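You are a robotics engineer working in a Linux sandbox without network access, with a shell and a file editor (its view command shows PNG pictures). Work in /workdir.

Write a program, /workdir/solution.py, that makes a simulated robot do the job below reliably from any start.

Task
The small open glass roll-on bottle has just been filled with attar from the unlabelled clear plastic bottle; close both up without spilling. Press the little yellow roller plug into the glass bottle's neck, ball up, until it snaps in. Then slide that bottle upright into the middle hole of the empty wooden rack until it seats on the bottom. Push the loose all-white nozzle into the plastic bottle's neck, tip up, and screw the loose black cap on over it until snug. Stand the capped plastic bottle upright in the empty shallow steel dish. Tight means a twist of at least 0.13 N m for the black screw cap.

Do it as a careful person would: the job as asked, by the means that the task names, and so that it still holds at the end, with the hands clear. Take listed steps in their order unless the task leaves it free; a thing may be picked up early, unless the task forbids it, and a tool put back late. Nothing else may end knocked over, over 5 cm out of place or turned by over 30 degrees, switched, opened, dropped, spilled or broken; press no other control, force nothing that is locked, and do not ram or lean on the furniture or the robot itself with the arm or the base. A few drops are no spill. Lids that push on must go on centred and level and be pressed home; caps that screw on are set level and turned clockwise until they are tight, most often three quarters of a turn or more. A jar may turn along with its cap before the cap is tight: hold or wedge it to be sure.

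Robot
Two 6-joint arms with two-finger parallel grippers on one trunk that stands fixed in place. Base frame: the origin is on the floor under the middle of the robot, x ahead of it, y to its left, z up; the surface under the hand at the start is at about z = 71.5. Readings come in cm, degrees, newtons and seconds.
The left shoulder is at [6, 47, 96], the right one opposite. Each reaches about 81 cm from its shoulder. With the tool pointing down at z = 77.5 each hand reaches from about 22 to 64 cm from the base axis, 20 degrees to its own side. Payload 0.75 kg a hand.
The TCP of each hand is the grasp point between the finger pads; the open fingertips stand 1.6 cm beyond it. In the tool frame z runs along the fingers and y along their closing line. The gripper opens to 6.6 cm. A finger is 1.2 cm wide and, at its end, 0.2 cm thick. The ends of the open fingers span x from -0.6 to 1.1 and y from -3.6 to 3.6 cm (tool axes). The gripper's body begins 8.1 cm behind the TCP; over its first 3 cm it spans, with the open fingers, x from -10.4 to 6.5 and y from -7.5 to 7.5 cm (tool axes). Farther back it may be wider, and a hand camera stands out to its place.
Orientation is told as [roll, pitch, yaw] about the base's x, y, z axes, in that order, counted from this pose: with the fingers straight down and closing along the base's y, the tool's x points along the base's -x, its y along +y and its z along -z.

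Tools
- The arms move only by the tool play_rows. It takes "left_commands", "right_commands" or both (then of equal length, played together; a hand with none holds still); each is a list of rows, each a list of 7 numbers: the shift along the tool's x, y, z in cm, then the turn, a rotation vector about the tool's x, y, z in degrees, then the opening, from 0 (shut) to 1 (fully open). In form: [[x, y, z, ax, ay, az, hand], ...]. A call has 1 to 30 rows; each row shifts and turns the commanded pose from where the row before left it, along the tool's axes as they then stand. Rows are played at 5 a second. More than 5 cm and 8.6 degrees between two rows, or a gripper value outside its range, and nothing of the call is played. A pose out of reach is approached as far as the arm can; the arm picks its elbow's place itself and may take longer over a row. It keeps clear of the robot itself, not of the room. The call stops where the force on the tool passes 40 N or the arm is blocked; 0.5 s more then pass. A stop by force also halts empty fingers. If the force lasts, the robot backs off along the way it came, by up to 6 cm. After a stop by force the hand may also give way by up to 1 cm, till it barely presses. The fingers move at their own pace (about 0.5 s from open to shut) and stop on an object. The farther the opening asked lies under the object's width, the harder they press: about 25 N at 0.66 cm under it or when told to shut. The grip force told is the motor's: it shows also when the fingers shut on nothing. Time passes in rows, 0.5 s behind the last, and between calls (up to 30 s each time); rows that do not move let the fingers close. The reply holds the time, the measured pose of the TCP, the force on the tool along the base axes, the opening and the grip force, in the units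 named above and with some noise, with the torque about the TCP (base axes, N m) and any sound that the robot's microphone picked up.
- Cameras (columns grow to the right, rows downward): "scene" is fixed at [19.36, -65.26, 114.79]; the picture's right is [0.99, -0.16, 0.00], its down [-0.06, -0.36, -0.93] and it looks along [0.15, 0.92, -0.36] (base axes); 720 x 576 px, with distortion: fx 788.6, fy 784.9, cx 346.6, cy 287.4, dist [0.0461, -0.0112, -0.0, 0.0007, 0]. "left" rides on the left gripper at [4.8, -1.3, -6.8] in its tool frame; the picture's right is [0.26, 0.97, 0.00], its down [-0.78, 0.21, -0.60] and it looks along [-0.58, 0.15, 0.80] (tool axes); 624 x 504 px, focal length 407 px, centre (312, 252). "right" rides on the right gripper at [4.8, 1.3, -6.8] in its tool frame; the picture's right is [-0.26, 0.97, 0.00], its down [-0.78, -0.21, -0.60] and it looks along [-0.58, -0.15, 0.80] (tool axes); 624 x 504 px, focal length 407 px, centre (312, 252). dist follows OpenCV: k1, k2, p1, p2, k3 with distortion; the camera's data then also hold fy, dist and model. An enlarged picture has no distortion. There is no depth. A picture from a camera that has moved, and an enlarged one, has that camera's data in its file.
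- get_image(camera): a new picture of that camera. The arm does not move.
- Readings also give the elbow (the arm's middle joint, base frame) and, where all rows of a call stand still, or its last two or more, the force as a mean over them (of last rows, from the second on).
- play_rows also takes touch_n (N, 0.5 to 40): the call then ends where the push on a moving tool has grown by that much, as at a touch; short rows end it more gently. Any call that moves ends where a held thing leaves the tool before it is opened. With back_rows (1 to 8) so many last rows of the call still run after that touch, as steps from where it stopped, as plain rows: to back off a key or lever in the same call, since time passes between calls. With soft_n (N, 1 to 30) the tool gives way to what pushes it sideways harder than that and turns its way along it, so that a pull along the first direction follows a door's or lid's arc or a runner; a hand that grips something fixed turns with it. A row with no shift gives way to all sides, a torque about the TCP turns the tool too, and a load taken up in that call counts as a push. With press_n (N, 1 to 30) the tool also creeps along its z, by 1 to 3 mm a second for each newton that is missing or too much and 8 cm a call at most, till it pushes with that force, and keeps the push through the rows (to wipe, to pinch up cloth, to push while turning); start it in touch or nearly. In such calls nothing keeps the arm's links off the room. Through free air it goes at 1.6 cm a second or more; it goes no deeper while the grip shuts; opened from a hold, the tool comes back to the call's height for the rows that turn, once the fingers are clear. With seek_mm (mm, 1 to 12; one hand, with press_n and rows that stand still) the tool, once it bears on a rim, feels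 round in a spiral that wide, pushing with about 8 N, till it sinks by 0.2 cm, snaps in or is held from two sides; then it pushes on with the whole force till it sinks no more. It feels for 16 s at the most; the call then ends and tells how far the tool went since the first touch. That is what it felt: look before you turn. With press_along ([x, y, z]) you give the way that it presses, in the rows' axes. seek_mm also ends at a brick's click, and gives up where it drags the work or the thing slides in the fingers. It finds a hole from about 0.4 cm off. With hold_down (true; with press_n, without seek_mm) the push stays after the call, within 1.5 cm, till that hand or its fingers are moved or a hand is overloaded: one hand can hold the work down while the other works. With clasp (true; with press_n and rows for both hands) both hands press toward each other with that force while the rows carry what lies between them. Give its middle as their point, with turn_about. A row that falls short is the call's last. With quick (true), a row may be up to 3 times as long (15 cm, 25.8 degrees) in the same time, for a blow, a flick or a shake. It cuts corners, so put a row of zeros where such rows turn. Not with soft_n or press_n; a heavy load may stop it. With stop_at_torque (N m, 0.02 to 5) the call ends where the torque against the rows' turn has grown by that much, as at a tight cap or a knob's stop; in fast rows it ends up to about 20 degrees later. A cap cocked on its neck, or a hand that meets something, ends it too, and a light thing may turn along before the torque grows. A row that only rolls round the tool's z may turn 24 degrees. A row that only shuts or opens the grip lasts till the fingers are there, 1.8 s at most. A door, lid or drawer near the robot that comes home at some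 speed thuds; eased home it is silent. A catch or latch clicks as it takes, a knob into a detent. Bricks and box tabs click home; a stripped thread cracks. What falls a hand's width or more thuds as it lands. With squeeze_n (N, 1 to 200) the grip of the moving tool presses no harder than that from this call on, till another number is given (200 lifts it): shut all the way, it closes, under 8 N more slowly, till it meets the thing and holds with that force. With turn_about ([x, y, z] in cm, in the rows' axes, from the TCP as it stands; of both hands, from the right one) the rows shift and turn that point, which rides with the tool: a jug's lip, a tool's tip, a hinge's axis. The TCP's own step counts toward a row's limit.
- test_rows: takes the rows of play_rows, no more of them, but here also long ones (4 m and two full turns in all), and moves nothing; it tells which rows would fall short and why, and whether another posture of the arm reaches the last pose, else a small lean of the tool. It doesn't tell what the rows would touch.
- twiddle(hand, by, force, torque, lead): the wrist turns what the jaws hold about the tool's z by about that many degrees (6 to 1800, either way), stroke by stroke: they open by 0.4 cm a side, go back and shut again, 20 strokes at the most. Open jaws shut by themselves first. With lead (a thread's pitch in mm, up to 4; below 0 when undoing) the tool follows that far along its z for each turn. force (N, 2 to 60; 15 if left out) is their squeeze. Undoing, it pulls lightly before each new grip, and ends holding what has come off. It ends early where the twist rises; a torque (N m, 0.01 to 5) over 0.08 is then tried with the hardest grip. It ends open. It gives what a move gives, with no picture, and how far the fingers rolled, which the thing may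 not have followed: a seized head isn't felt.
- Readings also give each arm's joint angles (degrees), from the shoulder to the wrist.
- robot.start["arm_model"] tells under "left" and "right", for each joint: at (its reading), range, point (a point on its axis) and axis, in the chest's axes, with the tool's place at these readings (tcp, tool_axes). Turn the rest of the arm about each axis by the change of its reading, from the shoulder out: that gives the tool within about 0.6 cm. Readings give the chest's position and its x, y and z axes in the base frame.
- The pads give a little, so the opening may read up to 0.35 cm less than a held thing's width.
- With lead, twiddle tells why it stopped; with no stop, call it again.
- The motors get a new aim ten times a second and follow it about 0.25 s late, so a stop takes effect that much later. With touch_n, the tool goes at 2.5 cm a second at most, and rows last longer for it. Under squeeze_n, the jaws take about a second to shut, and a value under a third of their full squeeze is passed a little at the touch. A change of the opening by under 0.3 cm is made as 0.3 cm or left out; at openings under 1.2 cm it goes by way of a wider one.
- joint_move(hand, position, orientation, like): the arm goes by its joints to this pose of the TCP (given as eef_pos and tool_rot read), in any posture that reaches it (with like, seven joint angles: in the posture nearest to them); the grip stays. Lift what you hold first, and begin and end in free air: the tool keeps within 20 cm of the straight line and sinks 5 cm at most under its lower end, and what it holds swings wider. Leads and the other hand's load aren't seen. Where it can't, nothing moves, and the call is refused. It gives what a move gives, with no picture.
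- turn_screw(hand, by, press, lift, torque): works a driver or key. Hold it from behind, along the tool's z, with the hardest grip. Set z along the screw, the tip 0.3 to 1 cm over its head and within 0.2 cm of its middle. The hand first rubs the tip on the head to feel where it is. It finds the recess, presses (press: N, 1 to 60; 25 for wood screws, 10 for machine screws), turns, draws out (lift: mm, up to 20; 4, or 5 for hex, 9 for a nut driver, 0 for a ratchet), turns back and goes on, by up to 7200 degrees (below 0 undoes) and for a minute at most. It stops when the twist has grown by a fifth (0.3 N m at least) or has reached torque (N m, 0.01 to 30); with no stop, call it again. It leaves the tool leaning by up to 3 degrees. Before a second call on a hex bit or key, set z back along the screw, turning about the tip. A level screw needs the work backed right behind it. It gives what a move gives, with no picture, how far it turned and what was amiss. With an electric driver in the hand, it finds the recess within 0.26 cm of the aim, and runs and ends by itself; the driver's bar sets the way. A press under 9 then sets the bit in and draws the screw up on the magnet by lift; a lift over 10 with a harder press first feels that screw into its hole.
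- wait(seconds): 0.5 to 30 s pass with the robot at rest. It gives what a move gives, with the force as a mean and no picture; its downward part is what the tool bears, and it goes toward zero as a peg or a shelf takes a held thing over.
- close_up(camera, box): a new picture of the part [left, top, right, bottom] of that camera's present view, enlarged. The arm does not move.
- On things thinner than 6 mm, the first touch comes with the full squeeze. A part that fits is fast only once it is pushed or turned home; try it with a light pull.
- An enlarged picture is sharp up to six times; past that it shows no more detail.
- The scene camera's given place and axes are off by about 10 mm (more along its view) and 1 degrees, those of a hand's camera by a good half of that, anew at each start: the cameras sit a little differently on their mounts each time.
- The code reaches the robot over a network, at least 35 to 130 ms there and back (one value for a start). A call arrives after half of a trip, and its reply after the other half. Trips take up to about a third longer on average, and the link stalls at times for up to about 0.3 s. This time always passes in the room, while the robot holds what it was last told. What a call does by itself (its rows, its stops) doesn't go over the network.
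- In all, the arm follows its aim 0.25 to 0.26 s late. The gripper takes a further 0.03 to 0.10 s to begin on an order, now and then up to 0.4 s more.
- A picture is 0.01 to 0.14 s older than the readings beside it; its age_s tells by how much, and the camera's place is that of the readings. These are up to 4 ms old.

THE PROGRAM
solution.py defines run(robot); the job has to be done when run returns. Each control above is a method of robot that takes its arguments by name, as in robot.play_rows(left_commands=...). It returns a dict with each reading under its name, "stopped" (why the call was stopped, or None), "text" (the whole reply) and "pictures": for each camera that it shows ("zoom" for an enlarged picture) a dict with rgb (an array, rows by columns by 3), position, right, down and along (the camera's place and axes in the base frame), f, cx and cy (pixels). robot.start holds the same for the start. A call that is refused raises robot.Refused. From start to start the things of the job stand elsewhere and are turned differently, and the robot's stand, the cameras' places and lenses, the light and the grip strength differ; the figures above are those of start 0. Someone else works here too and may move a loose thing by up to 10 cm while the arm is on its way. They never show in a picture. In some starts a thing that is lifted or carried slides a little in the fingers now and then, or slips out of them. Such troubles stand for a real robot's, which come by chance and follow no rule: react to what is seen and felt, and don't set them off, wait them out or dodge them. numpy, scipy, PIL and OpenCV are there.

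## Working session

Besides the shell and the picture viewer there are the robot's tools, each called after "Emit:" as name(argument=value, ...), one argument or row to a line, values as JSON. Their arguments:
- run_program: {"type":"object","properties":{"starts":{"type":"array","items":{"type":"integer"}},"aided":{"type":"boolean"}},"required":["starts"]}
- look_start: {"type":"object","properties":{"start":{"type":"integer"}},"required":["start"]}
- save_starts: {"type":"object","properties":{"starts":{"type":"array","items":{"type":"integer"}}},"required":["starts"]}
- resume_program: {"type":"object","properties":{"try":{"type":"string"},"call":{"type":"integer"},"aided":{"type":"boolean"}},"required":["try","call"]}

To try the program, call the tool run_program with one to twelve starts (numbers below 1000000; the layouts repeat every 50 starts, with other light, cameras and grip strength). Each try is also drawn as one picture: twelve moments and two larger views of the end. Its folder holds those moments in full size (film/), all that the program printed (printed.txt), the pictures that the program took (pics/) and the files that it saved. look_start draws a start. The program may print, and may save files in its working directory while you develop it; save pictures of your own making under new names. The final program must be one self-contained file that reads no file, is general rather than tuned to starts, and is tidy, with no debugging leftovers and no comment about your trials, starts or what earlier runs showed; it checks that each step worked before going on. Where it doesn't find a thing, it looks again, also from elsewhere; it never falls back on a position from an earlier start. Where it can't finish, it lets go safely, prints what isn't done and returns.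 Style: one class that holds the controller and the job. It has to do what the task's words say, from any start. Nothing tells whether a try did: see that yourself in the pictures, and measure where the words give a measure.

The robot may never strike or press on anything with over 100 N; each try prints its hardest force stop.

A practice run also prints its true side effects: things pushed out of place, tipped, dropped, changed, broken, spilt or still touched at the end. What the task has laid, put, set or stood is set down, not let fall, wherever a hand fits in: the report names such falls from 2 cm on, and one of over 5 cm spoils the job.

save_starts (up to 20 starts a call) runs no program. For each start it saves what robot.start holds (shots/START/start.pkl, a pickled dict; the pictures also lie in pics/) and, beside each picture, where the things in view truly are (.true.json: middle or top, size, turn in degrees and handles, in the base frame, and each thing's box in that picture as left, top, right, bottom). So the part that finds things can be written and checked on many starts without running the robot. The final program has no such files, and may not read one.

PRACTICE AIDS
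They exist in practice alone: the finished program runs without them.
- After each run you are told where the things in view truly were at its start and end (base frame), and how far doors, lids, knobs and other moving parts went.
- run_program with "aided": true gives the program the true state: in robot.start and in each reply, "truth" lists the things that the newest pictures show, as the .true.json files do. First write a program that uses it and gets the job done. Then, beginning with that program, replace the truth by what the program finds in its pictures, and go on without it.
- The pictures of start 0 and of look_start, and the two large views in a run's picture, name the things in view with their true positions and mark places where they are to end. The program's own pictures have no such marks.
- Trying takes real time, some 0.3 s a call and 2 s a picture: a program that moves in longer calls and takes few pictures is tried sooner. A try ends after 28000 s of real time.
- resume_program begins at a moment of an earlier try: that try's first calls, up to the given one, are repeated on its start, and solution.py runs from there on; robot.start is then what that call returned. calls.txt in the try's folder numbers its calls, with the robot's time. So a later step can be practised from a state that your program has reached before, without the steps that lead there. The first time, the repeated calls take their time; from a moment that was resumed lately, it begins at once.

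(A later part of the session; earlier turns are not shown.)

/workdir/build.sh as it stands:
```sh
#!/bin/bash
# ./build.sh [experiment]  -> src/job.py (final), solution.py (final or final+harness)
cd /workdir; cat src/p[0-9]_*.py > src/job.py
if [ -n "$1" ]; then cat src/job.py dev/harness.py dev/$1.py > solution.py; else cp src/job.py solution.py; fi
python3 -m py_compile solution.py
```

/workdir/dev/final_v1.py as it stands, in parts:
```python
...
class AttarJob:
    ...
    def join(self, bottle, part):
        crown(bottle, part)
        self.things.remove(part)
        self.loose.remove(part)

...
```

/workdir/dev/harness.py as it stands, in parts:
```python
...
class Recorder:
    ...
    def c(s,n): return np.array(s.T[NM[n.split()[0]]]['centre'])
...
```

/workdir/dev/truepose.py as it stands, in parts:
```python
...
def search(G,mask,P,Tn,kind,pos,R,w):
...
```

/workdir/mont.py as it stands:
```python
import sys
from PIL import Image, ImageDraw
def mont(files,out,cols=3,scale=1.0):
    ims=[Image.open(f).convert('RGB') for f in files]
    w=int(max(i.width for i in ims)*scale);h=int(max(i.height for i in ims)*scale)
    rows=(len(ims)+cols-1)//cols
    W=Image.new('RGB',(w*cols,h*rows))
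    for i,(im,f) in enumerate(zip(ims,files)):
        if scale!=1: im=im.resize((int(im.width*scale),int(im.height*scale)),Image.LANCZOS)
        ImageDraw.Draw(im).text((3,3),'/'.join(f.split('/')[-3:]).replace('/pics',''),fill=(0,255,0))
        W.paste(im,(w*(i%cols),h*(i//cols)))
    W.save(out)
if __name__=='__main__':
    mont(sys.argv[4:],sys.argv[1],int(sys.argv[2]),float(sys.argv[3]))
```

```bash
cd /workdir; sed -n 405,470p runs/059_start1109/calls.txt | cut -c1-220; ls runs/059_start1109/pics | grep zoom | tr '\n' ' '; cat dev/x_d.py; cat dev/harness.py
```

```text
405 487.5 s play_rows
406 488.2 s play_rows
407 489.0 s play_rows
408 490.0 s wait
409 490.1 s close_up
410 490.9 s play_rows
411 491.6 s play_rows
412 492.6 s play_rows
413 493.7 s play_rows
414 494.7 s play_rows
415 495.6 s play_rows
416 496.7 s wait
417 497.5 s play_rows
418 498.9 s play_rows
419 501.1 s play_rows
420 503.0 s play_rows
421 504.1 s wait
422 504.1 s close_up
423 505.7 s play_rows
424 506.8 s play_rows
425 507.7 s play_rows
426 510.8 s play_rows
427 513.7 s play_rows
428 516.7 s play_rows
429 519.7 s play_rows
430 522.6 s play_rows
431 525.7 s play_rows
432 528.7 s play_rows
433 529.5 s play_rows
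434 530.4 s play_rows
435 531.5 s wait
436 531.5 s close_up
437 532.6 s play_rows
438 533.5 s play_rows
439 534.5 s play_rows
440 537.2 s play_rows
441 538.2 s play_rows
442 539.1 s play_rows
443 540.1 s play_rows
444 541.1 s wait
445 541.2 s close_up
446 542.2 s play_rows
447 542.9 s play_rows
448 543.7 s play_rows
449 544.5 s play_rows
450 545.2 s play_rows
451 546.0 s play_rows
452 546.7 s play_rows
453 547.5 s play_rows
454 548.5 s play_rows
455 549.6 s play_rows
456 550.6 s play_rows
457 551.5 s play_rows
458 552.6 s wait
459 553.5 s play_rows
460 554.5 s play_rows
461 555.9 s play_rows
462 556.6 s play_rows
463 560.0 s play_rows
464 560.8 s joint_move
465 561.7 s play_rows
466 565.1 s play_rows
467 565.9 s joint_move
468 566.9 s wait
469 567.0 s get_image
470 570.4 s play_rows
130_zoom.json 130_zoom.png 134_zoom.json 134_zoom.png 144_zoom.json 144_zoom.png 170_zoom.json 170_zoom.png 173_zoom.json 173_zoom.png 183_zoom.json 183_zoom.png 203_zoom.json 203_zoom.png 225_zoom.json 225_zoom.png 229_zoom.json 229_zoom.png 362_zoom.json 362_zoom.png 365_zoom.json 365_zoom.png 395_zoom.json 395_zoom.png 408_zoom.json 408_zoom.png 411_zoom.json 411_zoom.png 416_zoom.json 416_zoom.png 440_zoom.json 440_zoom.png 444_zoom.json 444_zoom.png 453_zoom.json 453_zoom.png 466_zoom.json 466_zoom.png 481_zoom.json 481_zoom.png 491_zoom.json 491_zoom.png def run(robot): work_from(robot,'041_start208',123,0,1)

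# ======== development harness (not part of the final file)
import pickle, traceback, time as _time
from PIL import Image
np.set_printoptions(precision=2, suppress=True, linewidth=200)
NM={'plug':'roller plug','glass':'roll-on bottle','rack':'bottle rack','nozzle':'white nozzle','plastic':'plain plastic bottle','cap':'black screw cap','dish':'steel drip dish'}
class Recorder:
    def __init__(s, robot):
        s._r=robot; s.Refused=robot.Refused; s.start=robot.start; s.log=[]; s.T={t['name']:t for t in robot.start.get('truth',[])}; s.out=open('o.txt','w'); s.t=0; s.states={}
    def __getattr__(s, name):
        def call(**kw):
            try: r=getattr(s._r,name)(**kw)
            except s.Refused as e:
                s.log.append((name,kw,None)); s.p('REFUSED',name,e); raise
            for t in r.get('truth',[]): s.T[t['name']]=t
            s.t=r.get('time',s.t)
            s.log.append((name,kw,{**r,'pictures':{c:{k:v for k,v in p.items() if k!='rgb'} for c,p in r['pictures'].items()}}))
            L=[l for l in r['text'].split('\n') if l and not l.startswith(('stops so','left_','right_','time','chest','truth','left joints','right joints'))]
            if 'time' in r and (L or r['stopped']): s.p('   TEXT',r['stopped'],' / '.join(L)[:160] if not r['stopped'] else '')
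            return r
        return call
    def p(s,*a): print('#%d t%.0f'%(len(s.log),s.t),*a,file=s.out,flush=True)
    def c(s,n): return np.array(s.T[NM[n.split()[0]]]['centre'])
    def tr(s,n):
        t=s.T.get(NM[n.split()[0]]);return '' if t is None else '%s%s/%d'%(n[:4],t['centre'],t['tilt'])
    def save(s): pickle.dump(dict(start=s.start,log=s.log,states=s.states),open('log.pkl','wb'))
def instrument(R,job):
    """log what the job does"""
    G=globals();fit0=G['fit_rings'];cal0=G['calibrate'];S={'in':0}
    def cal(arms,views,things):
        m=cal0(arms,views,things);R.p('calibrate %.2f'%m,[sum(len(v.sightings) for v in views if v.arm is a) for a in arms],'max sigma',[round(float(np.abs(a.errors/ERRORS).max()),1) for a in arms]);return m
    G['calibrate']=cal;m0=job.spot
    def spot(arm,thing,reach,levels=(),fitter=fit0):
        def fit(view,thing,foot,reach):
            G['fit_rings']=fit0
            f,q,sh=fitter(view,thing,foot,reach)
            R.p('   measure'+('' if fitter is fit0 else '3d'),thing.name,f,'moved',(f-foot) if fitter is fit0 else job.pose(arm)[1].T@(f-foot),'fit %.2f share %.2f'%(q,sh),R.tr(thing.name));im=(view.rgb*(.7+.3*view.clear[...,None])).astype(np.uint8)
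            for pts,_ in ring_outline(view,thing.rings,f):
                for u in pixels(view,pts): cv2.circle(im,tuple((np.clip(u,-999,999)*16).astype(int)),30,(255,0,0),-1,cv2.LINE_AA,4)
            cv2.putText(im,'%d %s %.2f'%(len(R.log),thing.name[:7],q),(5,30),0,1,(0,255,0),2);Image.fromarray(im).save('v%03d.jpg'%len(R.log))
            return f,q,sh
        G['fit_rings']=fit
        try: return m0(arm,thing,reach,levels)
        finally: G['fit_rings']=fit0
    job.spot=spot
    def show(a):
        if isinstance(a,SimpleNamespace): return a.name
        if isinstance(a,np.ndarray) and a.shape==(3,3): return 'yaw%.0f/lean%.0f'%(yaw_of(a)/DEG,np.arccos(-a[2,2])/DEG)
        if isinstance(a,(list,tuple)): return '['+' '.join(show(x) for x in a)+']'
        return '%.2f'%a if isinstance(a,float) else str(a)
    def state(arm):
        tip=TIP if arm.load is None else arm.hold;p,A=job.pose(arm,tip)
        return '%s %s w%.2f F%s'%(p,'' if arm.load is None else 'hold%s %s'%(arm.hold,R.tr(arm.load.name)),job.width(arm),job.reply[arm.name+'_wrist_force'])+' Mz%.2f'%job.twist(arm)
    def wrapm(name,before,after):
        f=getattr(job,name,None)
        if f is None: return
        def g(*a,**k):
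            if before:
                R.p(name,*[show(x) for x in a])
                if not a: R.states[len(R.log)]=(name,pickle.dumps({k:v for k,v in vars(job).items() if k not in('robot','reply','shifts') and not callable(v)}))
            S['in']+=name.startswith(('measure','check_hold'))
            try: r=f(*a,**k)
            except Trouble as e:
                if not a: R.p('TROUBLE',name,e,short_tb())
                raise
            finally: S['in']-=name.startswith(('measure','check_hold'))
            if after and (name!='play' or S.get('play')): R.p('  /'+name,'' if r is None else show(r),state(a[0]))
            return r
        setattr(job,name,g)
    for n in BEFORE+AFTER: wrapm(n,n in BEFORE,n in AFTER)
    play0=job.play
    def play(arm,commands,**k):
        import sys;r=play0(arm,commands,**k)
        if sys._getframe(1).f_code.co_name not in('move','nudge','grip'): R.p('    play',sys._getframe(1).f_code.co_name,state(arm))
        return r
    job.play=play
    read0=job.read;W={}
    def read(reply):
        read0(reply)
        for n in NM:
            t=R.T.get(NM[n])
            if t is None: continue
            c=np.array(t['centre']);held=[a for a in job.arms if a.load is not None and a.load.name.split()[0]==n]
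            if held:
                a=held[0];tcp,A=job.pose(a,np.zeros(3));h=A.T@(c-tcp);dz=t['foot_top_z'][0]-a.load.foot[2]
                if n in W and W[n][0] and abs(dz-W[n][2])>.19 and job.holds(a): R.p('!!SLID',n,'%.2f'%(dz-W[n][2]),state(a))
                W[n]=(1,c,dz,t['tilt'])
            else:
                if n in W and not W[n][0] and (np.linalg.norm(c-W[n][1])>1.5 or abs(t['tilt']-W[n][3])>15) and all(a.load is None or a.load.name[:2]+n[:2] not in('glpl','plno','plca') for a in job.arms): R.p('!!MOVED',n,W[n][1],R.tr(n),*[job.pose(a)[0] for a in job.arms])
                W[n]=(0,c,0,t['tilt'])
    job.read=read
    pr0=job.place_rack
    def pr(views,*a):
        f=job.rack.foot.copy();pr0(views,*a);R.p('   rack',job.rack.foot-f,[len(v.sightings) for v in views],R.tr('rack'))
    job.place_rack=pr
    tp0=job.tell_pose
    def tp(views,part):
        tp0(views,part);R.p('pose',part.name,part.foot,'tilt %.0f head %.0f'%(np.arccos(part.axis[2])/DEG,heading(part.axis)/DEG),R.tr(part.name))
    job.tell_pose=tp
    st0=job.take_stock
    def stock(views,things):
        r=st0(views,things);R.p('stock',*['%s %s'%(t.name[:4],None if t.foot is None else (t.foot[:2]-R.c(t.name)[:2] if R.tr(t.name) else t.foot[:2])) for t in things]);return r
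    job.take_stock=stock
BEFORE=['survey','plug_glass','rack_glass','fit_nozzle','screw_cap','tighten_cap','dish_plastic','pick','enter','haul','set_down','steady','regrip','clear_hands','stand_up','make_room']
AFTER=['settle','take','pick_','release','haul_',]
def restore(R,job,run,call):
    D=pickle.load(open('/workdir/runs/%s/log.pkl'%run,'rb'));vars(job).update(pickle.loads(D['states'][call][1]));R.log=D['log'][:call];R.states={k:v for k,v in D['states'].items() if k<call}
    for n,kw,r in R.log:
        for t in (r or {}).get('truth',[]): R.T[t['name']]=t

def resumed(robot,run,step):
    R=Recorder(robot);job=AttarJob.__new__(AttarJob);job.robot=R;job.reply=robot.start
    D=pickle.load(open('/workdir/runs/%s/log.pkl'%run,'rb'));call=[k for k,(n,b) in sorted(D['states'].items()) if n==step][0];R.start=D['start'];restore(R,job,run,call);instrument(R,job);return R,job
def mark(R,job,name): R.states[len(R.log)]=(name,pickle.dumps({k:v for k,v in vars(job).items() if k not in('robot','reply','shifts') and not callable(v)}))
def short_tb(): return ' < '.join('%s:%d'%(f.name,f.lineno) for f in traceback.extract_tb(__import__('sys').exc_info()[2])[::-1] if f.name!='g')
def reshape(job):
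    """resumed states hold the shapes of their time: take the present ones for loose parts"""
    for t in job.things:
        if t.profile==SHAPES[t.name]['profile']: vars(t).update(SHAPES[t.name])
def go(robot,run,step,steps):
    R,job=resumed(robot,run,step);reshape(job);upgrade(job)
    try:
        for s in steps: getattr(job,s)() if isinstance(s,str) else s(R,job)
        mark(R,job,'end')
    except Exception as e: R.p('FAIL',repr(e),short_tb());print(e)
    finally: R.save()
def upgrade(job):
    if not hasattr(job,'loose'): job.loose=list(job.things);job.edge=job.rack.foot[0]-30
    job.back=getattr(job,"back",job.edge+34.5)
    job.snaps=getattr(job,'snaps',0);job.shifts=itertools.cycle([(-2,-3),(1,3),(0,0)])
    for t in job.things+[job.plug,job.nozzle,job.cap]: t.axis=getattr(t,'axis',UP);t.looks=SHAPES[t.name].get('looks',[])
    for a in job.arms: a.origin=getattr(a,'origin',None)
def work_from(robot,run,call,first=0,last=6):
    """resume at a stored state and go on as work() would, from this step"""
    R=Recorder(robot);job=AttarJob.__new__(AttarJob);job.robot=R;job.reply=robot.start
    R.start=pickle.load(open('/workdir/runs/%s/log.pkl'%run,'rb'))['start'];restore(R,job,run,call);instrument(R,job);reshape(job);upgrade(job)
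    if all(a.origin is None for a in job.arms): job.left.origin=(job.plug.foot,attitude(0))
    try:
        for n,s in list(enumerate(['plug_glass','rack_glass','fit_nozzle','screw_cap','tighten_cap','dish_plastic']))[first:last]:
            if job.attempt(getattr(job,s),afresh=n==first): break
        mark(R,job,'end');R.p('END',*[R.tr(n) for n in NM])
    except Exception as e: R.p('FAIL',repr(e),short_tb());print(repr(e))
    finally: R.save()
```

```bash
cd /workdir; python3 mont.py m1.png 3 0.75 runs/059_start1109/pics/{440,444,453,466,481,491}_zoom.png; cat dev/x_a.py; cat dev/x_f.py | head -40; cat src/p1_geometry.py | head -150
```

```text
def run(robot):
    R=Recorder(robot);job=AttarJob(R);instrument(R,job)
    try: job.work();mark(R,job,'end');R.p('END',*[R.tr(n) for n in NM])
    except Exception as e: R.p('FAIL',repr(e),short_tb());print(repr(e))
    finally: R.save()
def entries(n):
  def f(R,job):
    out=open('e.txt','a');tw0=job.twist_in;pl0=job.play;P=[]
    def play(arm,c,**k):
      r=pl0(arm,c,**k)
      if arm.load is not None: P.append(arm.load.foot.copy())
      return r
    job.play=play
    def tw(arm,mouth,depth,turns):
      P.clear();s=tw0(arm,mouth,depth,turns);print(arm.load.name,'n',len(P)-2,'sunk %.2f'%s,*[(p-mouth) for p in P[:7]],file=out,flush=True);return s
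    job.twist_in=tw;en0=job.enter
    def en(arm,b,A,d):
      for k in range(n):
        en0(arm,b,attitude(yaw_of(A)+(k%3-1)*.25),d)
      en0(arm,b,A,d)
    job.enter=en
  return f
def run(robot): go(robot,RUN,STEP,[entries(7)]+STEPS)
RUN,STEP,STEPS='048_start259','fit_nozzle',['fit_nozzle','screw_cap']
"""Closes a roll-on bottle and a plastic bottle and puts both away.

Both hand cameras first survey the table; the same pictures calibrate the arms. Each thing is measured again from
near by before a hand goes to it. A step that fails raises Trouble and is tried again after a new survey.
Lengths are in cm, angles in radians.
"""
import itertools
from types import SimpleNamespace

import cv2
import numpy as np
from scipy.spatial.transform import Rotation

DEG = np.pi / 180
UP = np.array([0.0, 0.0, 1.0])
TABLE = 71.5
CRUISE = 13.0  # height over the table at which the hand and its load pass over everything
LOW = 1.2  # and at which a load is carried where the way is free

# ---------------------------------------------------------------- the arms

JOINTS = [0, 1, 3, 4, 5, 6]  # the joints of the readings that move
DOWN = np.diag([-1.0, 1.0, -1.0])  # the tool's axes at zero roll, pitch and yaw
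TIP = np.array([0.34, 0.0, 1.68])  # between the fingertips, in the tool frame
SPINDLE = np.array([0.0, 0.0, 1.68])  # the same, on the wrist's axis
PADS = np.array([0.34, 0.0, 0.9])  # between the pads
WRIST = np.array([0.0, 0.0, -20.0])
REACH, STRETCH = 55.5, 58.0  # from shoulder to wrist: for fine work, and at the most
FULL_OPENING = 6.6
LAG = np.array([0.0, -1.3, -0.35, 0.0, 0.0, 0.0]) * DEG  # command minus reading, midway in the friction
SLACK = np.array([0.1, 1.1, 0.3, 0.2, 0.2, 0.22]) * DEG  # how far a command must lead to beat the friction
JERK = np.array([0.06, 0.13, 0.2, 0.1, 0.12, 0.12]) * DEG  # scatter of a joint's small step
STIFFNESS = np.array([150.0, 160.0, 290.0, 45.0, 48.0, 80.0])  # N m / rad
# Likely size of an arm's errors: joint zeros, sag per N m, base shift and turn, camera shift and turn.
ERRORS = np.r_[[2 * DEG] * 6, np.array([0.01, 0.1, 0.1, 0.5, 0.5, 0.5]) * DEG, [0.5] * 3, [0.5 * DEG] * 3,
               [0.5] * 3, [0.5 * DEG] * 3]


def rotation(vector):
    return cv2.Rodrigues(np.asarray(vector, float))[0]


def rotation_vector(matrix):
    return Rotation.from_matrix(matrix).as_rotvec()


def orthonormal(columns):
    left, _, right = np.linalg.svd(np.array(columns, float).T)
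    return left @ right


def wrap(angle):
    return (angle + np.pi) % (2 * np.pi) - np.pi


def heading(vector):
    return np.arctan2(vector[..., 1], vector[..., 0])


def over(place, height):
    """The point at this height over a place on the table."""
    return np.array([place[0], place[1], TABLE + height])


def apart(one, other):
    return np.hypot(one[0] - other[0], one[1] - other[1])


def attitude(yaw, lean=0.0):
    """Tool axes for fingers that point down and lean forward, in the direction of the yaw."""
    return rotation(UP * yaw) @ rotation([0, -lean, 0]) @ DOWN


def side_grip(foot):
    """For the left hand round the plastic bottle: the place of its pads, its way back, and its axes."""
    return over(foot, 5.7), attitude(-95 * DEG)[:, 0], attitude(-95 * DEG, 78 * DEG)


def yaw_of(axes):
    return np.arctan2(-axes[0, 1], axes[1, 1])


def lean_of(axes):
    return np.arctan2(-axes[2, 0], -axes[2, 2])


def bearing(arm, point):
    return heading(np.asarray(point)[:2] - arm.shoulder[:2])


def make_arm(start, name):
    """An arm's geometry and camera, and its state: readings, command, load, and the load's place in the fingers."""
    model, picture = start["arm_model"][name], start["pictures"][name]
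    chest = np.array(start["chest position"])
    points, spindles = np.array(model["point"])[JOINTS] + chest, np.array(model["axis"])[JOINTS]
    tcp, axes = np.array(model["tcp"]) + chest, orthonormal(model["tool_axes"])
    zero = np.array(model["at"])[JOINTS] * DEG
    return SimpleNamespace(
        name=name, side=np.sign(points[1, 1]), shoulder=points[1], points=points, tcp=tcp, axes=axes, zero=zero,
        spindles=spindles / np.linalg.norm(spindles, axis=1)[:, None], limits=np.array(model["range"])[JOINTS] * DEG,
        eye=axes.T @ (picture["position"] - tcp), sight=axes.T @ camera_axes(picture),
        lens=np.array([picture["f"], picture["cx"], picture["cy"]]), size=np.array(picture["rgb"].shape[1::-1]),
        errors=np.zeros(len(ERRORS)), joints=zero.copy(), command=zero.copy(), lag=LAG.copy(),
        opening=FULL_OPENING, load=None, hold=None, origin=None)


def camera_axes(picture):
    return orthonormal([picture["right"], picture["down"], picture["along"]])


def chain(arm, joints):
    """The TCP and the tool's axes as the motors tell them, with a point on each joint and its axis."""
    turn, shift, points, spindles = np.eye(3), np.zeros(3), np.empty((6, 3)), np.empty((6, 3))
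    for i, angle in enumerate(joints - arm.zero):
        points[i], spindles[i] = turn @ arm.points[i] + shift, turn @ arm.spindles[i]
        turn = turn @ rotation(arm.spindles[i] * angle)
        shift = points[i] - turn @ arm.points[i]
    return turn @ arm.tcp + shift, turn @ arm.axes, points, spindles


def jacobian(arm, joints, tip):
    tcp, axes, points, spindles = chain(arm, joints)
    return np.vstack([np.cross(spindles, tcp + axes @ tip - points).T, spindles.T])


def weight_torques(arm, joints):
    """Roughly what the arm's own weight asks of each joint, in N m."""
    tcp, axes, points, spindles = chain(arm, joints)
    masses = ((1, (points[1] + points[2]) / 2, 8.0), (3, (points[2] + points[4]) / 2, 8.0),
              (4, points[4] + axes[:, 2] * 7, 8.0), (5, tcp + axes @ [-6, 0, -10], 2.0))
    return sum(weight / 100 * (np.cross(centre - points, -UP) * spindles).sum(1) * (np.arange(6) <= joint)
               for joint, centre, weight in masses)


def flange(arm, joints, errors, torques=None):
    """Where the tool frame truly is, given the arm's errors."""
    torques = weight_torques(arm, joints) if torques is None else torques
    tcp, axes = chain(arm, joints + errors[:6] + errors[6:12] * torques)[:2]
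    turn = rotation(errors[15:18])
    return turn @ (tcp - arm.shoulder) + arm.shoulder + errors[12:15], turn @ axes


def tool_pose(arm, joints, tip):
    """True place of a point that rides with the fingers, and the tool's true axes."""
    tcp, axes = flange(arm, joints, arm.errors)
    return tcp + axes @ tip, axes


def camera_pose(arm, joints, errors, torques=None):
    tcp, axes = flange(arm, joints, errors, torques)
```

View /workdir/m1.png

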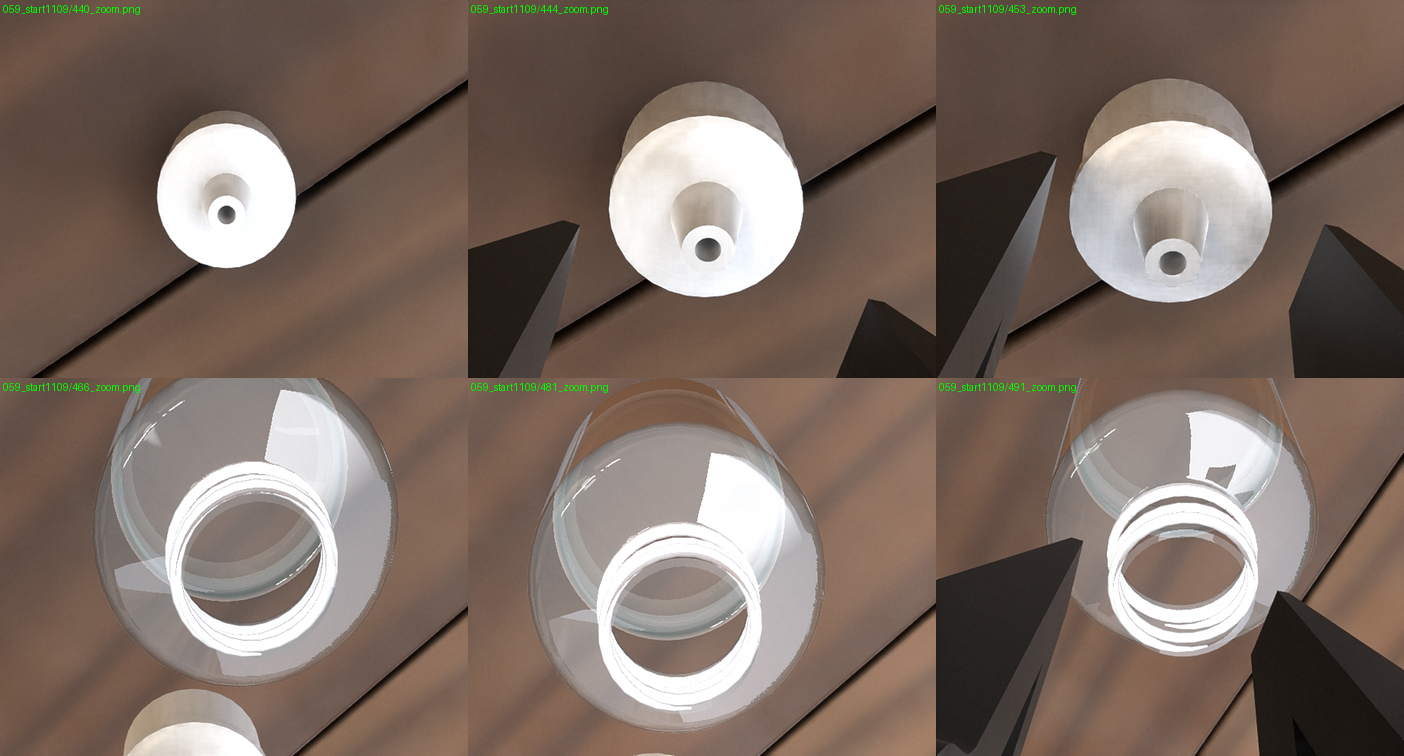

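```bash
cd /workdir; cat > solution.py <<'EOF'
import numpy as np
def run(robot):
    s=robot.start
    print({k:v for k,v in s.items() if k.endswith(('eef_pos','tool_rot','grip_width','wrist_force'))})
    for cam in ('right','left','scene'):
        r=robot.get_image(camera=cam)
        for t in r.get('truth',[]):
            if 'nozzle' in t['name'] or 'plastic' in t['name']: print(cam,t)
        if cam=='scene':
            b=[t for t in r['truth'] if 'plastic' in t['name']][0]['box']
            cx,cy=(b[0]+b[2])/2,b[1]
            robot.close_up(camera='scene',box=[int(cx-60),int(cy-48),int(cx+60),int(cy+48)])
EOF
```

```text
(no output)
```

Emit:
resume_program(
  try="059_start1109",
  call=427,
  aided=true,
)

```text
start 1109: the program crashed; ended at 514 s after 3 calls; force stops 0; side effects: musk bottle/nozzle is still touched; picture: runs/060_start1109/film.png
truly, at the start (base frame, cm): roller plug middle [43.0, 6.0, 72.3], turned -90.0 degrees; roll-on bottle middle [30.9, -7.5, 74.8], turned 120.0 degrees; third rack hole top [53.0, 6.0, 72.3], turned -90.0 degrees; plain plastic bottle middle [35.1, -1.5, 76.1], turned -76.0 degrees; steel drip dish middle [48.9, -13.4, 72.4], turned 172.0 degrees; black screw cap middle [38.0, -16.0, 72.8], turned -90.0 degrees; white nozzle middle [38.0, 10.0, 72.6], turned -90.0 degrees; tester card middle [58.0, -19.0, 71.5], turned -95.0 degrees; bottle rack middle [53.0, 6.0, 73.0], turned -90.0 degrees; felt pen middle [56.4, 21.1, 71.9], turned 8.0 degrees; small glass beaker middle [59.0, -33.0, 74.4], turned -90.0 degrees
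truly, at the end (base frame, cm): roller plug middle [53.0, 6.0, 78.9], turned 95.0 degrees; roll-on bottle middle [53.0, 6.0, 75.6], turned 138.0 degrees; third rack hole top [53.0, 6.0, 72.3], turned -90.0 degrees; plain plastic bottle middle [32.7, 0.3, 76.1], turned -71.0 degrees; steel drip dish middle [48.9, -13.4, 72.4], turned 172.0 degrees; white nozzle middle [32.7, 0.2, 81.7], turned -103.0 degrees; black screw cap middle [38.0, -16.0, 72.8], turned -90.0 degrees; bottle rack middle [53.0, 6.0, 73.0], turned -90.0 degrees; tester card middle [36.0, -55.0, 71.5], turned -90.0 degrees; felt pen middle [56.4, 21.1, 71.9], turned 8.0 degrees; tester card middle [58.0, -19.0, 71.5], turned -95.0 degrees; syringe plunger middle [63.4, 20.4, 72.4], slid to -0.0 (shut 0.0, open 5.8); syringe middle [63.5, 22.2, 72.4], turned -96.0 degrees; small glass beaker middle [59.0, -33.0, 74.4], turned -90.0 degrees; sponge middle [61.0, -44.5, 72.8]
truly, parts that move: syringe plunger slides from 0 (shut) to 58 (open) mm: -0 at the start, -0 to -0 on the way, -0 at the end; atomiser button slides from 0 (shut) to 6 (open) mm: -0 at the start, -0 to -0 on the way, -0 at the end
{'left_eef_pos': [33.16, -0.2, 83.84], 'left_tool_rot': [4.7, 1.6, -63.0], 'left_wrist_force': [-4.6, 7.8, 7.9], 'left_grip_width': 0.41, 'right_eef_pos': [28.31, -42.08, 97.73], 'right_tool_rot': [-1.1, -2.6, 3.4], 'right_wrist_force': [3.5, 0.7, -0.7], 'right_grip_width': 4.1}
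right {'name': 'plain plastic bottle', 'centre': [32.7, 0.3, 76.1], 'size': [4.6, 4.6, 9.2], 'yaw': -71.0, 'tilt': 0, 'foot_top_z': [71.5, 80.7]}
right {'name': 'white nozzle', 'centre': [32.7, 0.2, 81.7], 'size': [2.0, 2.0, 2.2], 'yaw': -103.0, 'tilt': 6, 'foot_top_z': [80.5, 82.9]}
left {'name': 'plain plastic bottle', 'centre': [32.7, 0.3, 76.1], 'size': [4.6, 4.6, 9.2], 'yaw': -71.0, 'tilt': 0, 'foot_top_z': [71.5, 80.7]}
left {'name': 'white nozzle', 'centre': [32.7, 0.2, 81.7], 'size': [2.0, 2.0, 2.2], 'yaw': -103.0, 'tilt': 6, 'foot_top_z': [80.5, 82.9]}
scene {'name': 'plain plastic bottle', 'centre': [32.7, 0.3, 76.1], 'size': [4.6, 4.6, 9.2], 'yaw': -71.0, 'tilt': 0, 'foot_top_z': [71.5, 80.7]}
scene {'name': 'white nozzle', 'centre': [32.7, 0.2, 81.7], 'size': [2.0, 2.0, 2.2], 'yaw': -103.0, 'tilt': 6, 'foot_top_z': [80.5, 82.9]}
Traceback (most recent call last):
  File "solution.py", line 10, in run
    b=[t for t in r['truth'] if 'plastic' in t['name']][0]['box']
      ~~~~~~~~~~~~~~~~~~~~~~~~~~~~~~~~~~~~~~~~~~~~~~~~~~~~^^^^^^^
KeyError: 'box'
```

```bash
cd /workdir; cat > solution.py <<'EOF'
import numpy as np
def run(robot):
    s=robot.start
    print({k:v for k,v in s.items() if k.endswith(('eef_pos','tool_rot','grip_width','wrist_force')) and k[0]=='l'})
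    r=robot.get_image(camera='left')
    for t in r.get('truth',[]):
        if 'nozzle' in t['name'] or 'plastic' in t['name']: print(t)
    for cam in ('scene',):
        r=robot.get_image(camera=cam);p=r['pictures'][cam]
        d=np.array([32.7,0.3,81.5])-p['position'];z=d@p['along'];cx=p['cx']+p['f']*(d@p['right'])/z;cy=p['cy']+p['f']*(d@p['down'])/z
        robot.close_up(camera=cam,box=[int(cx-60),int(cy-48),int(cx+60),int(cy+48)])
EOF
ls runs/060_start1109/pics | tail -8; grep -n "nozzle" src/p2_vision.py src/p1_geometry.py
```

```text
474_right.json
474_right.png
475_left.json
475_left.png
476_scene.json
476_scene.png
src/p2_vision.py:24:    "nozzle": dict(
```

Emit:
resume_program(
  try="059_start1109",
  call=432,
  aided=true,
)

```text
start 1109: the program ran to its end; ended at 529 s after 3 calls; force stops 0; side effects: musk bottle/nozzle is still touched; picture: runs/061_start1109/film.png
truly, at the start (base frame, cm): roller plug middle [43.0, 6.0, 72.3], turned -90.0 degrees; roll-on bottle middle [30.9, -7.5, 74.8], turned 120.0 degrees; third rack hole top [53.0, 6.0, 72.3], turned -90.0 degrees; plain plastic bottle middle [35.1, -1.5, 76.1], turned -76.0 degrees; steel drip dish middle [48.9, -13.4, 72.4], turned 172.0 degrees; black screw cap middle [38.0, -16.0, 72.8], turned -90.0 degrees; white nozzle middle [38.0, 10.0, 72.6], turned -90.0 degrees; tester card middle [58.0, -19.0, 71.5], turned -95.0 degrees; bottle rack middle [53.0, 6.0, 73.0], turned -90.0 degrees; felt pen middle [56.4, 21.1, 71.9], turned 8.0 degrees; small glass beaker middle [59.0, -33.0, 74.4], turned -90.0 degrees
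truly, at the end (base frame, cm): roller plug middle [53.0, 6.0, 78.9], turned 95.0 degrees; roll-on bottle middle [53.0, 6.0, 75.6], turned 138.0 degrees; plain plastic bottle middle [33.0, -0.4, 76.1], turned -72.0 degrees; steel drip dish middle [48.9, -13.4, 72.4], turned 172.0 degrees; white nozzle middle [32.9, 0.0, 81.4], turned -104.0 degrees; black screw cap middle [38.0, -16.0, 72.8], turned -90.0 degrees; bottle rack middle [53.0, 6.0, 73.0], turned -90.0 degrees; tester card middle [36.0, -55.0, 71.5], turned -90.0 degrees; felt pen middle [56.4, 21.1, 71.9], turned 8.0 degrees; tester card middle [58.0, -19.0, 71.5], turned -95.0 degrees; syringe plunger middle [63.4, 20.4, 72.4], slid to -0.0 (shut 0.0, open 5.8); syringe middle [63.5, 22.2, 72.4], turned -96.0 degrees; small glass beaker middle [59.0, -33.0, 74.4], turned -90.0 degrees; sponge middle [61.0, -44.5, 72.8]
truly, parts that move: syringe plunger slides from 0 (shut) to 58 (open) mm: -0 at the start, -0 to -0 on the way, -0 at the end
{'left_eef_pos': [33.2, -0.17, 83.41], 'left_tool_rot': [5.1, 3.2, -65.7], 'left_wrist_force': [4.9, -9.8, 9.6], 'left_grip_width': 0.43}
{'name': 'plain plastic bottle', 'centre': [33.0, -0.4, 76.1], 'size': [4.6, 4.6, 9.2], 'yaw': -72.0, 'tilt': 0, 'foot_top_z': [71.5, 80.7]}
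{'name': 'white nozzle', 'centre': [32.9, 0.0, 81.4], 'size': [2.0, 2.0, 2.2], 'yaw': -104.0, 'tilt': 33, 'foot_top_z': [79.8, 83.0]}
```

Emit:
resume_program(
  try="059_start1109",
  call=440,
  aided=true,
)

```text
start 1109: the program ran to its end; ended at 537 s after 3 calls; force stops 0; side effects: musk bottle/nozzle on the floor; picture: runs/062_start1109/film.png
truly, at the start (base frame, cm): roller plug middle [43.0, 6.0, 72.3], turned -90.0 degrees; roll-on bottle middle [30.9, -7.5, 74.8], turned 120.0 degrees; third rack hole top [53.0, 6.0, 72.3], turned -90.0 degrees; plain plastic bottle middle [35.1, -1.5, 76.1], turned -76.0 degrees; steel drip dish middle [48.9, -13.4, 72.4], turned 172.0 degrees; black screw cap middle [38.0, -16.0, 72.8], turned -90.0 degrees; white nozzle middle [38.0, 10.0, 72.6], turned -90.0 degrees; tester card middle [58.0, -19.0, 71.5], turned -95.0 degrees; bottle rack middle [53.0, 6.0, 73.0], turned -90.0 degrees; felt pen middle [56.4, 21.1, 71.9], turned 8.0 degrees; small glass beaker middle [59.0, -33.0, 74.4], turned -90.0 degrees
truly, at the end (base frame, cm): roller plug middle [53.0, 6.0, 78.9], turned 95.0 degrees; roll-on bottle middle [53.0, 6.0, 75.6], turned 138.0 degrees; plain plastic bottle middle [33.5, -0.9, 76.1], turned -78.0 degrees; steel drip dish middle [48.9, -13.4, 72.4], turned 172.0 degrees; black screw cap middle [38.0, -16.0, 72.8], turned -90.0 degrees; bottle rack middle [53.0, 6.0, 73.0], turned -90.0 degrees; tester card middle [36.0, -55.0, 71.5], turned -90.0 degrees; tester card middle [58.0, -19.0, 71.5], turned -95.0 degrees; felt pen middle [56.4, 21.1, 71.9], turned 8.0 degrees; syringe plunger middle [63.4, 20.4, 72.4], slid to -0.0 (shut 0.0, open 5.8);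 syringe middle [63.5, 22.2, 72.4], turned -96.0 degrees; small glass beaker middle [59.0, -33.0, 74.4], turned -90.0 degrees; sponge middle [61.0, -44.5, 72.8]
truly, parts that move: syringe plunger slides from 0 (shut) to 58 (open) mm: -0 at the start, -0 to -0 on the way, -0 at the end
{'left_eef_pos': [33.29, -0.87, 83.23], 'left_tool_rot': [3.6, 3.0, -80.0], 'left_wrist_force': [3.8, -7.7, 0.1], 'left_grip_width': 0.0}
{'name': 'plain plastic bottle', 'centre': [33.5, -0.9, 76.1], 'size': [4.6, 4.6, 9.2], 'yaw': -78.0, 'tilt': 0, 'foot_top_z': [71.5, 80.6]}
```

```bash
cd /workdir; sed -n 1,75p src/p2_vision.py; python3 mont.py m1.png 3 0.75 runs/060_start1109/pics/475_left.png $(ls runs/061_start1109/pics/*_left.png | tail -1) $(ls runs/061_start1109/pics/*_zoom.png | tail -1) runs/059_start1109/pics/{453,466}_zoom.png $(ls runs/062_start1109/pics/*_zoom.png | tail -1); ls runs/061_start1109/pics | tail
```

```text
# ---------------------------------------------------------------- the things

# profile: (radius, height) from foot to top.
# blob, to search by: (channel, height, inner radius, outer radius, full contrast between the two).
# rings, to measure by: (radius, height, first and last degree from the side that faces the camera, channel).
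# The channels are those in which the inside is the brighter.
# looks, to tell how a part lies: cylinders of (radius, bottom, top, colour).
# grip: the fingertips' height; width: what the jaws then read; seat: the foot's height when home on its bottle;
# rim: the height at which the next part meets it.
SHAPES = {
    "rack": dict(
        profile=[(3.2, 0), (3.2, 3.1)], spread=3.6 * np.arange(-2, 3), floor=0.8, hole=2.2),
    "dish": dict(
        profile=[(4.0, 0), (5.0, 1.7)], blob=("blue", 0.7, 3.4, 6.2, 1.0), floor=0.4,
        rings=[(4.95, 1.7, 0, 360, "pale")]),
    "plug": dict(
        profile=[(0.48, 0), (0.62, 0.8), (0.53, 1.2), (0.2, 1.6)], blob=("yellow", 1.0, 0.3, 1.6, 0.5),
        rings=[(0.62, 0.77, -96, 96, "yellow"), (0.43, 1.35, 130, 230, "green")],
        looks=[(0.48, 0, 0.72, "white"), (0.62, 0.72, 0.82, "yellow"), (0.52, 0.82, 1.3, "yellow"),
               (0.33, 1.3, 1.55, "white")],
        grip=1.07, width=0.86, seat=5.83, rim=1.6),
    "nozzle": dict(
        profile=[(0.92, 0), (1.0, 1.27), (0.25, 2.15)], blob=("blue", 1.1, 0.6, 2.2, 0.9),
        rings=[(0.99, 1.27, 80, 280, "blue"), (0.92, 0.02, -50, 50, "pale")],
        looks=[(0.92, 0, 1.07, "white"), (1.0, 1.07, 1.27, "white"), (0.28, 1.27, 2.15, "white")],
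        grip=1.55, width=0.52, seat=8.07, rim=1.27),
    "cap": dict(
        profile=[(1.29, 0), (1.29, 2.6)], blob=("black", 1.3, 0.6, 3.1, 0.6),
        rings=[(1.27, 2.57, 60, 300, "black"), (1.28, 0.02, -60, 60, "-blue")],
        looks=[(1.1, 0, 0, "hollow"), (1.29, 0, 2.6, "black")],
        grip=1.1, width=2.44, seat=7.95, rim=2.6),
    "plastic bottle": dict(
        profile=[(2.3, 0), (2.3, 7.0), (1.3, 9.15)], blob=("blue", 7.95, 1.08, 3.6, 0.5),
        rings=[(1.185, 7.95, -70, 70, "white"), (0.985, 7.9, 120, 240, "-white")],
        grip=8.1, width=2.1, rim=9.15),
    "glass bottle": dict(
        profile=[(0.9, 0), (0.9, 5.2), (0.67, 6.6)], blob=("pale", 5.8, 0.4, 1.7, 0.2),
        rings=[(0.665, 6.57, 100, 260, "blue"), (0.505, 6.6, 0, 360, "-blue")],
        grip=4.0, width=1.7, rim=6.6),
}
CIRCLE = np.array([[np.cos(angle), np.sin(angle), 0] for angle in np.arange(16) * np.pi / 8])
# The corners of a finger in the tool frame, with y counted from its pad: four at the tip, four at the root.
FINGER = np.array([[0.835, 0.17, 1.69], [0.845, 0, 1.69], [-0.145, 0, 1.675], [-0.145, 0.17, 1.675],
                   [1.655, 1.965, -2.4], [1.655, 0.4, -2.4], [-1.625, 0.4, -2.4], [-1.625, 1.965, -2.4]])


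def make_thing(name):
    return SimpleNamespace(**{"name": name, "foot": None, "axis": UP, "yaw": 0.0, "spread": [0.0], "looks": [],
                              **SHAPES[name]})


def height_of(thing):
    return thing.profile[-1][1]


def top_of(thing):
    """The height of a thing's top over the table."""
    return thing.foot[2] - TABLE + height_of(thing)


def opening_for(thing):
    return thing.width + 2.0


def mark_of(thing):
    """The point on a thing's axis that its rings lie round."""
    return UP * np.mean([ring[1] for ring in thing.rings])


def crown(bottle, part):
    """From now on a bottle is known by the part that sits on it."""
    bottle.profile = bottle.profile + [(radius, height + part.seat) for radius, height in part.profile]
    bottle.rings = [(radius, height + part.seat, *rest) for radius, height, *rest in part.rings]
481_left.json
481_left.png
482_scene.json
482_scene.png
483_zoom.json
483_zoom.png
```

View /workdir/m1.png

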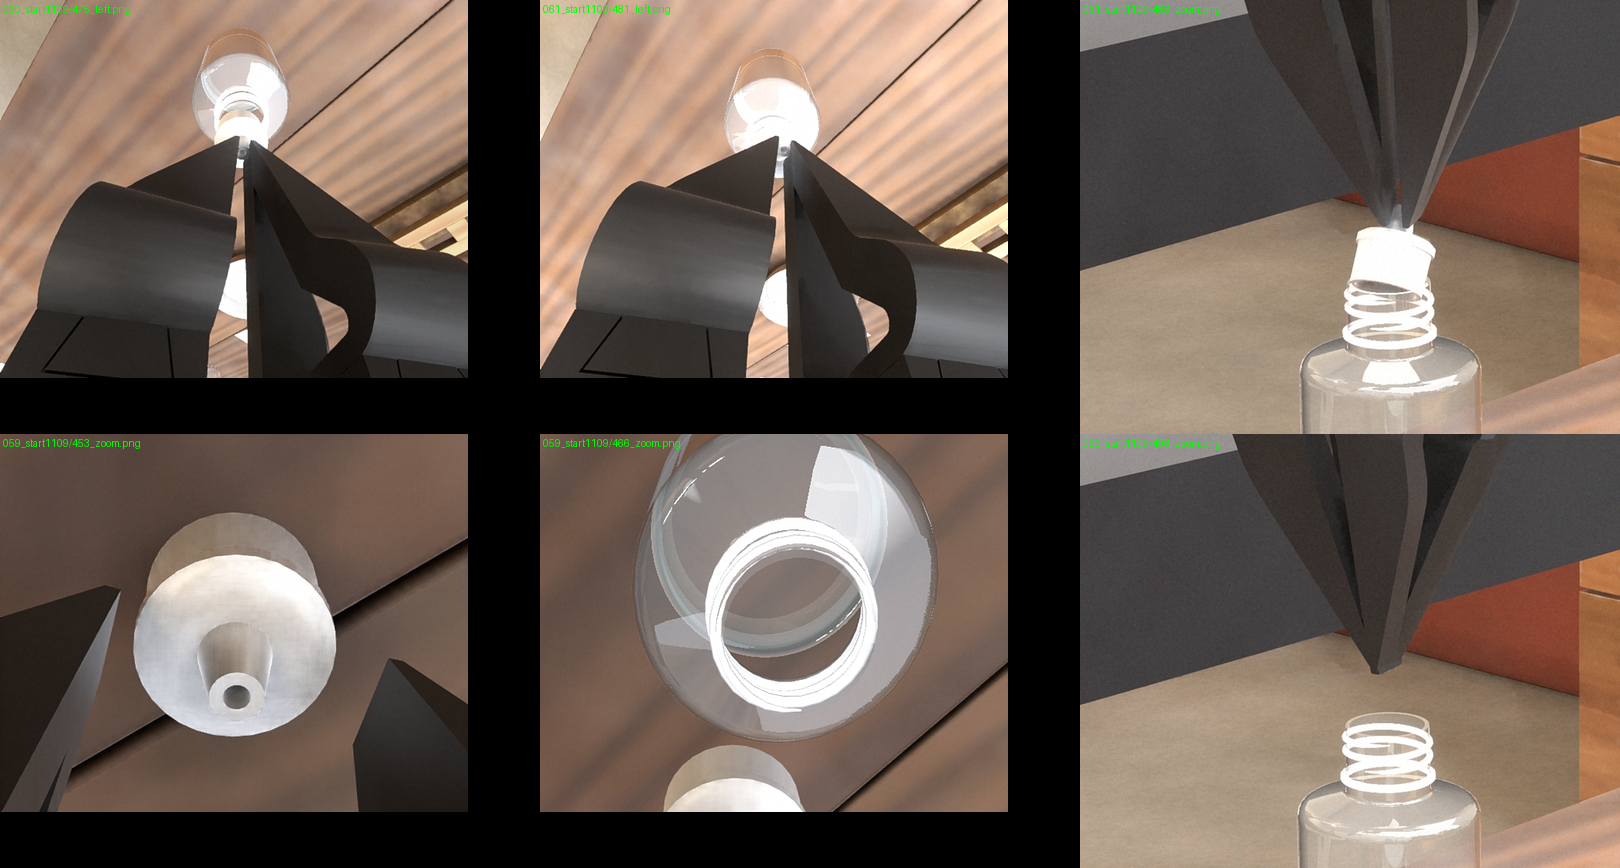

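```bash
cd /workdir; ./build.sh >/dev/null; cmp solution.py dev/final_v1.py && echo restored; cat > dev/ent.py <<'EOF'
import sys,glob,re
from collections import Counter
C={}
for b in sys.argv[1:]:
  for f in sorted(glob.glob('/workdir/runs/%s_*/o.txt'%b)):
    cur=None;out=[]
    for l in open(f):
        w=l.split()
        if len(w)>2 and w[2]=='enter': cur=[w[4],[],[]];out.append(cur)
        elif cur is not None:
            if w[2]=='haul': cur[1].append(-2)
            elif w[2]=='play' and w[3]=='twist_in':
                cur[1][-1]+=1
                m=re.search(r'(nozz|plug|cap)\[.*?\]/(\d+)',l)
                if m: cur[2].append(int(m.group(2)));cur.append(m.group(1))
            elif w[2]=='regrip': cur[2].append('R')
            elif w[2] in('/release','TROUBLE','pick'): cur=None
    print(f.split('/')[-2],' | '.join('%s %s tilt%s'%(c[3] if len(c)>3 else c[0],c[1],c[2][1:]) for c in out))
EOF
python3 dev/ent.py 054 055 056 057
```

```text
restored
054_start301 plug [2] tilt[1, 1, 1] | nozz [5] tilt[1, 0, 0, 0, 0, 1] | cap [2] tilt[1, 1, 2, 'R']
054_start308 plug [2] tilt[0, 1, 1]
054_start314 plug [1] tilt[1, 1] | nozz [1] tilt[0, 1] | cap [3] tilt[0, 1, 3, 2, 'R']
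054_start317 plug [3] tilt[0, 0, 1, 1] | nozz [6] tilt[0, 1, 2, 1, 0, 3, 3] | cap [7] tilt[2, 0, 0, 1, 1, 1, 2, 1, 'R']
054_start320 plug [1] tilt[1, 4] | nozz [3] tilt[0, 4, 5, 5] | cap [2] tilt[1, 0, 2, 'R']
054_start335 plug [1] tilt[1, 1] | nozz [1] tilt[1, 2] | cap [10, 6] tilt[0, 0, 0, 1, 1, 1, 2, 2, 3, 4, 4, 'R', 13, 13, 10, 1, 1, 1, 1, 2, 'R']
054_start339 plug [1] tilt[2, 2] | nozz [1] tilt[1, 1] | cap [10] tilt[1, 0, 0, 1, 2, 4, 5, 5, 5, 10, 10, 'R']
054_start342 plug [1] tilt[1, 1] | nozz [2] tilt[1, 3, 3] | cap [10] tilt[1, 0, 2, 3, 2, 3, 3, 3, 5, 4, 5, 'R', 'R']
054_start346 
054_start347 plug [2] tilt[1, 1, 4] | nozz [1] tilt[1, 2] | cap [2] tilt[0, 1, 1, 'R']
055_start356 plug [1] tilt[1, 2] | nozz [5] tilt[1, 0, 0, 0, 1, 2] | cap [2] tilt[2, 2, 2, 'R']
055_start357 plug [1] tilt[0, 2] | nozz [3] tilt[1, 0, 1, 1] | cap [3] tilt[0, 0, 1, 1, 'R']
055_start358 plug [2] tilt[0, 1, 0] | nozz [4] tilt[1, 1, 0, 0, 1] | cap [2] tilt[1, 1, 2, 'R']
055_start360 plug [1] tilt[2, 3] | nozz [1] tilt[1, 2] | cap [2] tilt[0, 1, 1, 'R']
055_start361 plug [1] tilt[1, 1] | nozz [1] tilt[0, 1] | cap [2] tilt[0, 1, 1, 'R']
055_start362 plug [2] tilt[1, 1, 1] | nozz [2] tilt[1, 1, 1] | cap [2] tilt[1, 1, 1, 'R']
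055_start363 plug [2] tilt[0, 1, 2] | nozz [4] tilt[1, 6, 9, 15, 3] | cap [3] tilt[0, 0, 0, 2, 'R']
055_start389 glass [-2] tilt[] | plug [3] tilt[0, 1, 0, 0] | nozz [1] tilt[1, 1] | cap [2] tilt[1, 1, 2, 'R']
055_start392 plug [1] tilt[0, 3] | nozz [5] tilt[1, 0, 0, 0, 1, 1] | cap [3] tilt[0, 1, 1, 1, 'R']
055_start396 plug [2] tilt[0, 1, 2] | nozz [4] tilt[1, 1, 0, 0, 1] | cap [2] tilt[1, 1, 2, 'R']
056_start369 plug [2] tilt[0, 1, 1] | nozz [1] tilt[1, 1] | cap [2] tilt[1, 1, 1, 'R']
056_start371 plug [1] tilt[0, 2] | nozz [2] tilt[1, 2, 2] | cap [2] tilt[0, 0, 1, 'R']
056_start372 plug [2] tilt[1, 3, 4] | nozz [1] tilt[1, 1] | cap [2] tilt[1, 1, 1, 'R']
056_start373 plug [2] tilt[1, 2, 2] | nozz [4] tilt[1, 2, 5, 10, 5] | cap [2] tilt[0, 1, 1, 'R']
056_start375 plug [2] tilt[1, 2, 2] | nozz [1] tilt[1, 1] | cap [2] tilt[0, 0, 1, 'R']
056_start377 plug [2] tilt[1, 2, 2] | nozz [2] tilt[0, 1, 2] | cap [2] tilt[1, 2, 1, 'R']
056_start379 plug [1] tilt[0, 2] | nozz [2] tilt[1, 2, 2] | cap [2] tilt[1, 1, 1, 'R']
056_start380 plug [1] tilt[0, 2] | nozz [2] tilt[0, 0, 1] | cap [2] tilt[1, 1, 1, 'R']
056_start381 plug [1] tilt[1, 2] | nozz [1] tilt[1, 1] | cap [2] tilt[0, 0, 1, 'R']
056_start384 plug [3] tilt[0, 1, 1, 1] | nozz [3] tilt[0, 1, 2, 3] | cap [3] tilt[0, 0, 1, 1, 'R']
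056_start386 plug [3] tilt[1, 1, 3, 2] | nozz [1] tilt[1, 2] | cap [3] tilt[0, 1, 1, 1, 'R']
056_start387 plug [2] tilt[1, 2, 2] | nozz [2] tilt[0, 4, 6] | cap [2] tilt[0, 0, 1, 'R']
057_start401 plug [2] tilt[0, 1, 1] | nozz [2] tilt[1, 1, 1] | cap [2] tilt[1, 1, 2, 'R']
057_start402 plug [1] tilt[0, 1] | nozz [2] tilt[0, 4, 5] | cap [2] tilt[1, 1, 2, 'R']
057_start405 plug [1] tilt[1, 1] | nozz [4] tilt[0, 1, 1, 4, 3] | cap [2] tilt[1, 1, 1, 'R']
057_start407 plug [2] tilt[1, 1, 1] | nozz [2] tilt[1, 1, 1] | cap [2] tilt[1, 1, 1, 'R']
057_start410 plug [2] tilt[1, 2, 2] | nozz [7] tilt[1, 1, 2, 1, 2, 8, 7, 0] | cap [3] tilt[0, 0, 1, 2, 'R']
057_start413 plug [3] tilt[0, 3, 3, 3] | nozz [2] tilt[0, 1, 2] | cap [2] tilt[1, 1, 1, 'R']
057_start438 plug [1] tilt[1, 2] | nozz [1] tilt[0, 1] | cap [2] tilt[1, 1, 1, 'R']
057_start440 plug [2] tilt[1, 2, 2] | nozz [1] tilt[0, 1] | cap [2] tilt[1, 1, 2, 'R']
057_start443 plug [2] tilt[1, 1, 1] | nozz [1] tilt[1, 2] | cap [2] tilt[1, 1, 1, 'R']
057_start444 plug [1] tilt[0, 3] | nozz [1] tilt[1, 3] | cap [2] tilt[1, 1, 1, 'R']
057_start448 plug [2] tilt[1, 1, 1] | nozz [2] tilt[1, 1, 1] | cap [2] tilt[1, 1, 1, 'R']
057_start449 plug [1] tilt[1, 4] | nozz [2] tilt[3, 16, 2] | cap [2] tilt[1, 1, 1, 'R']
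```

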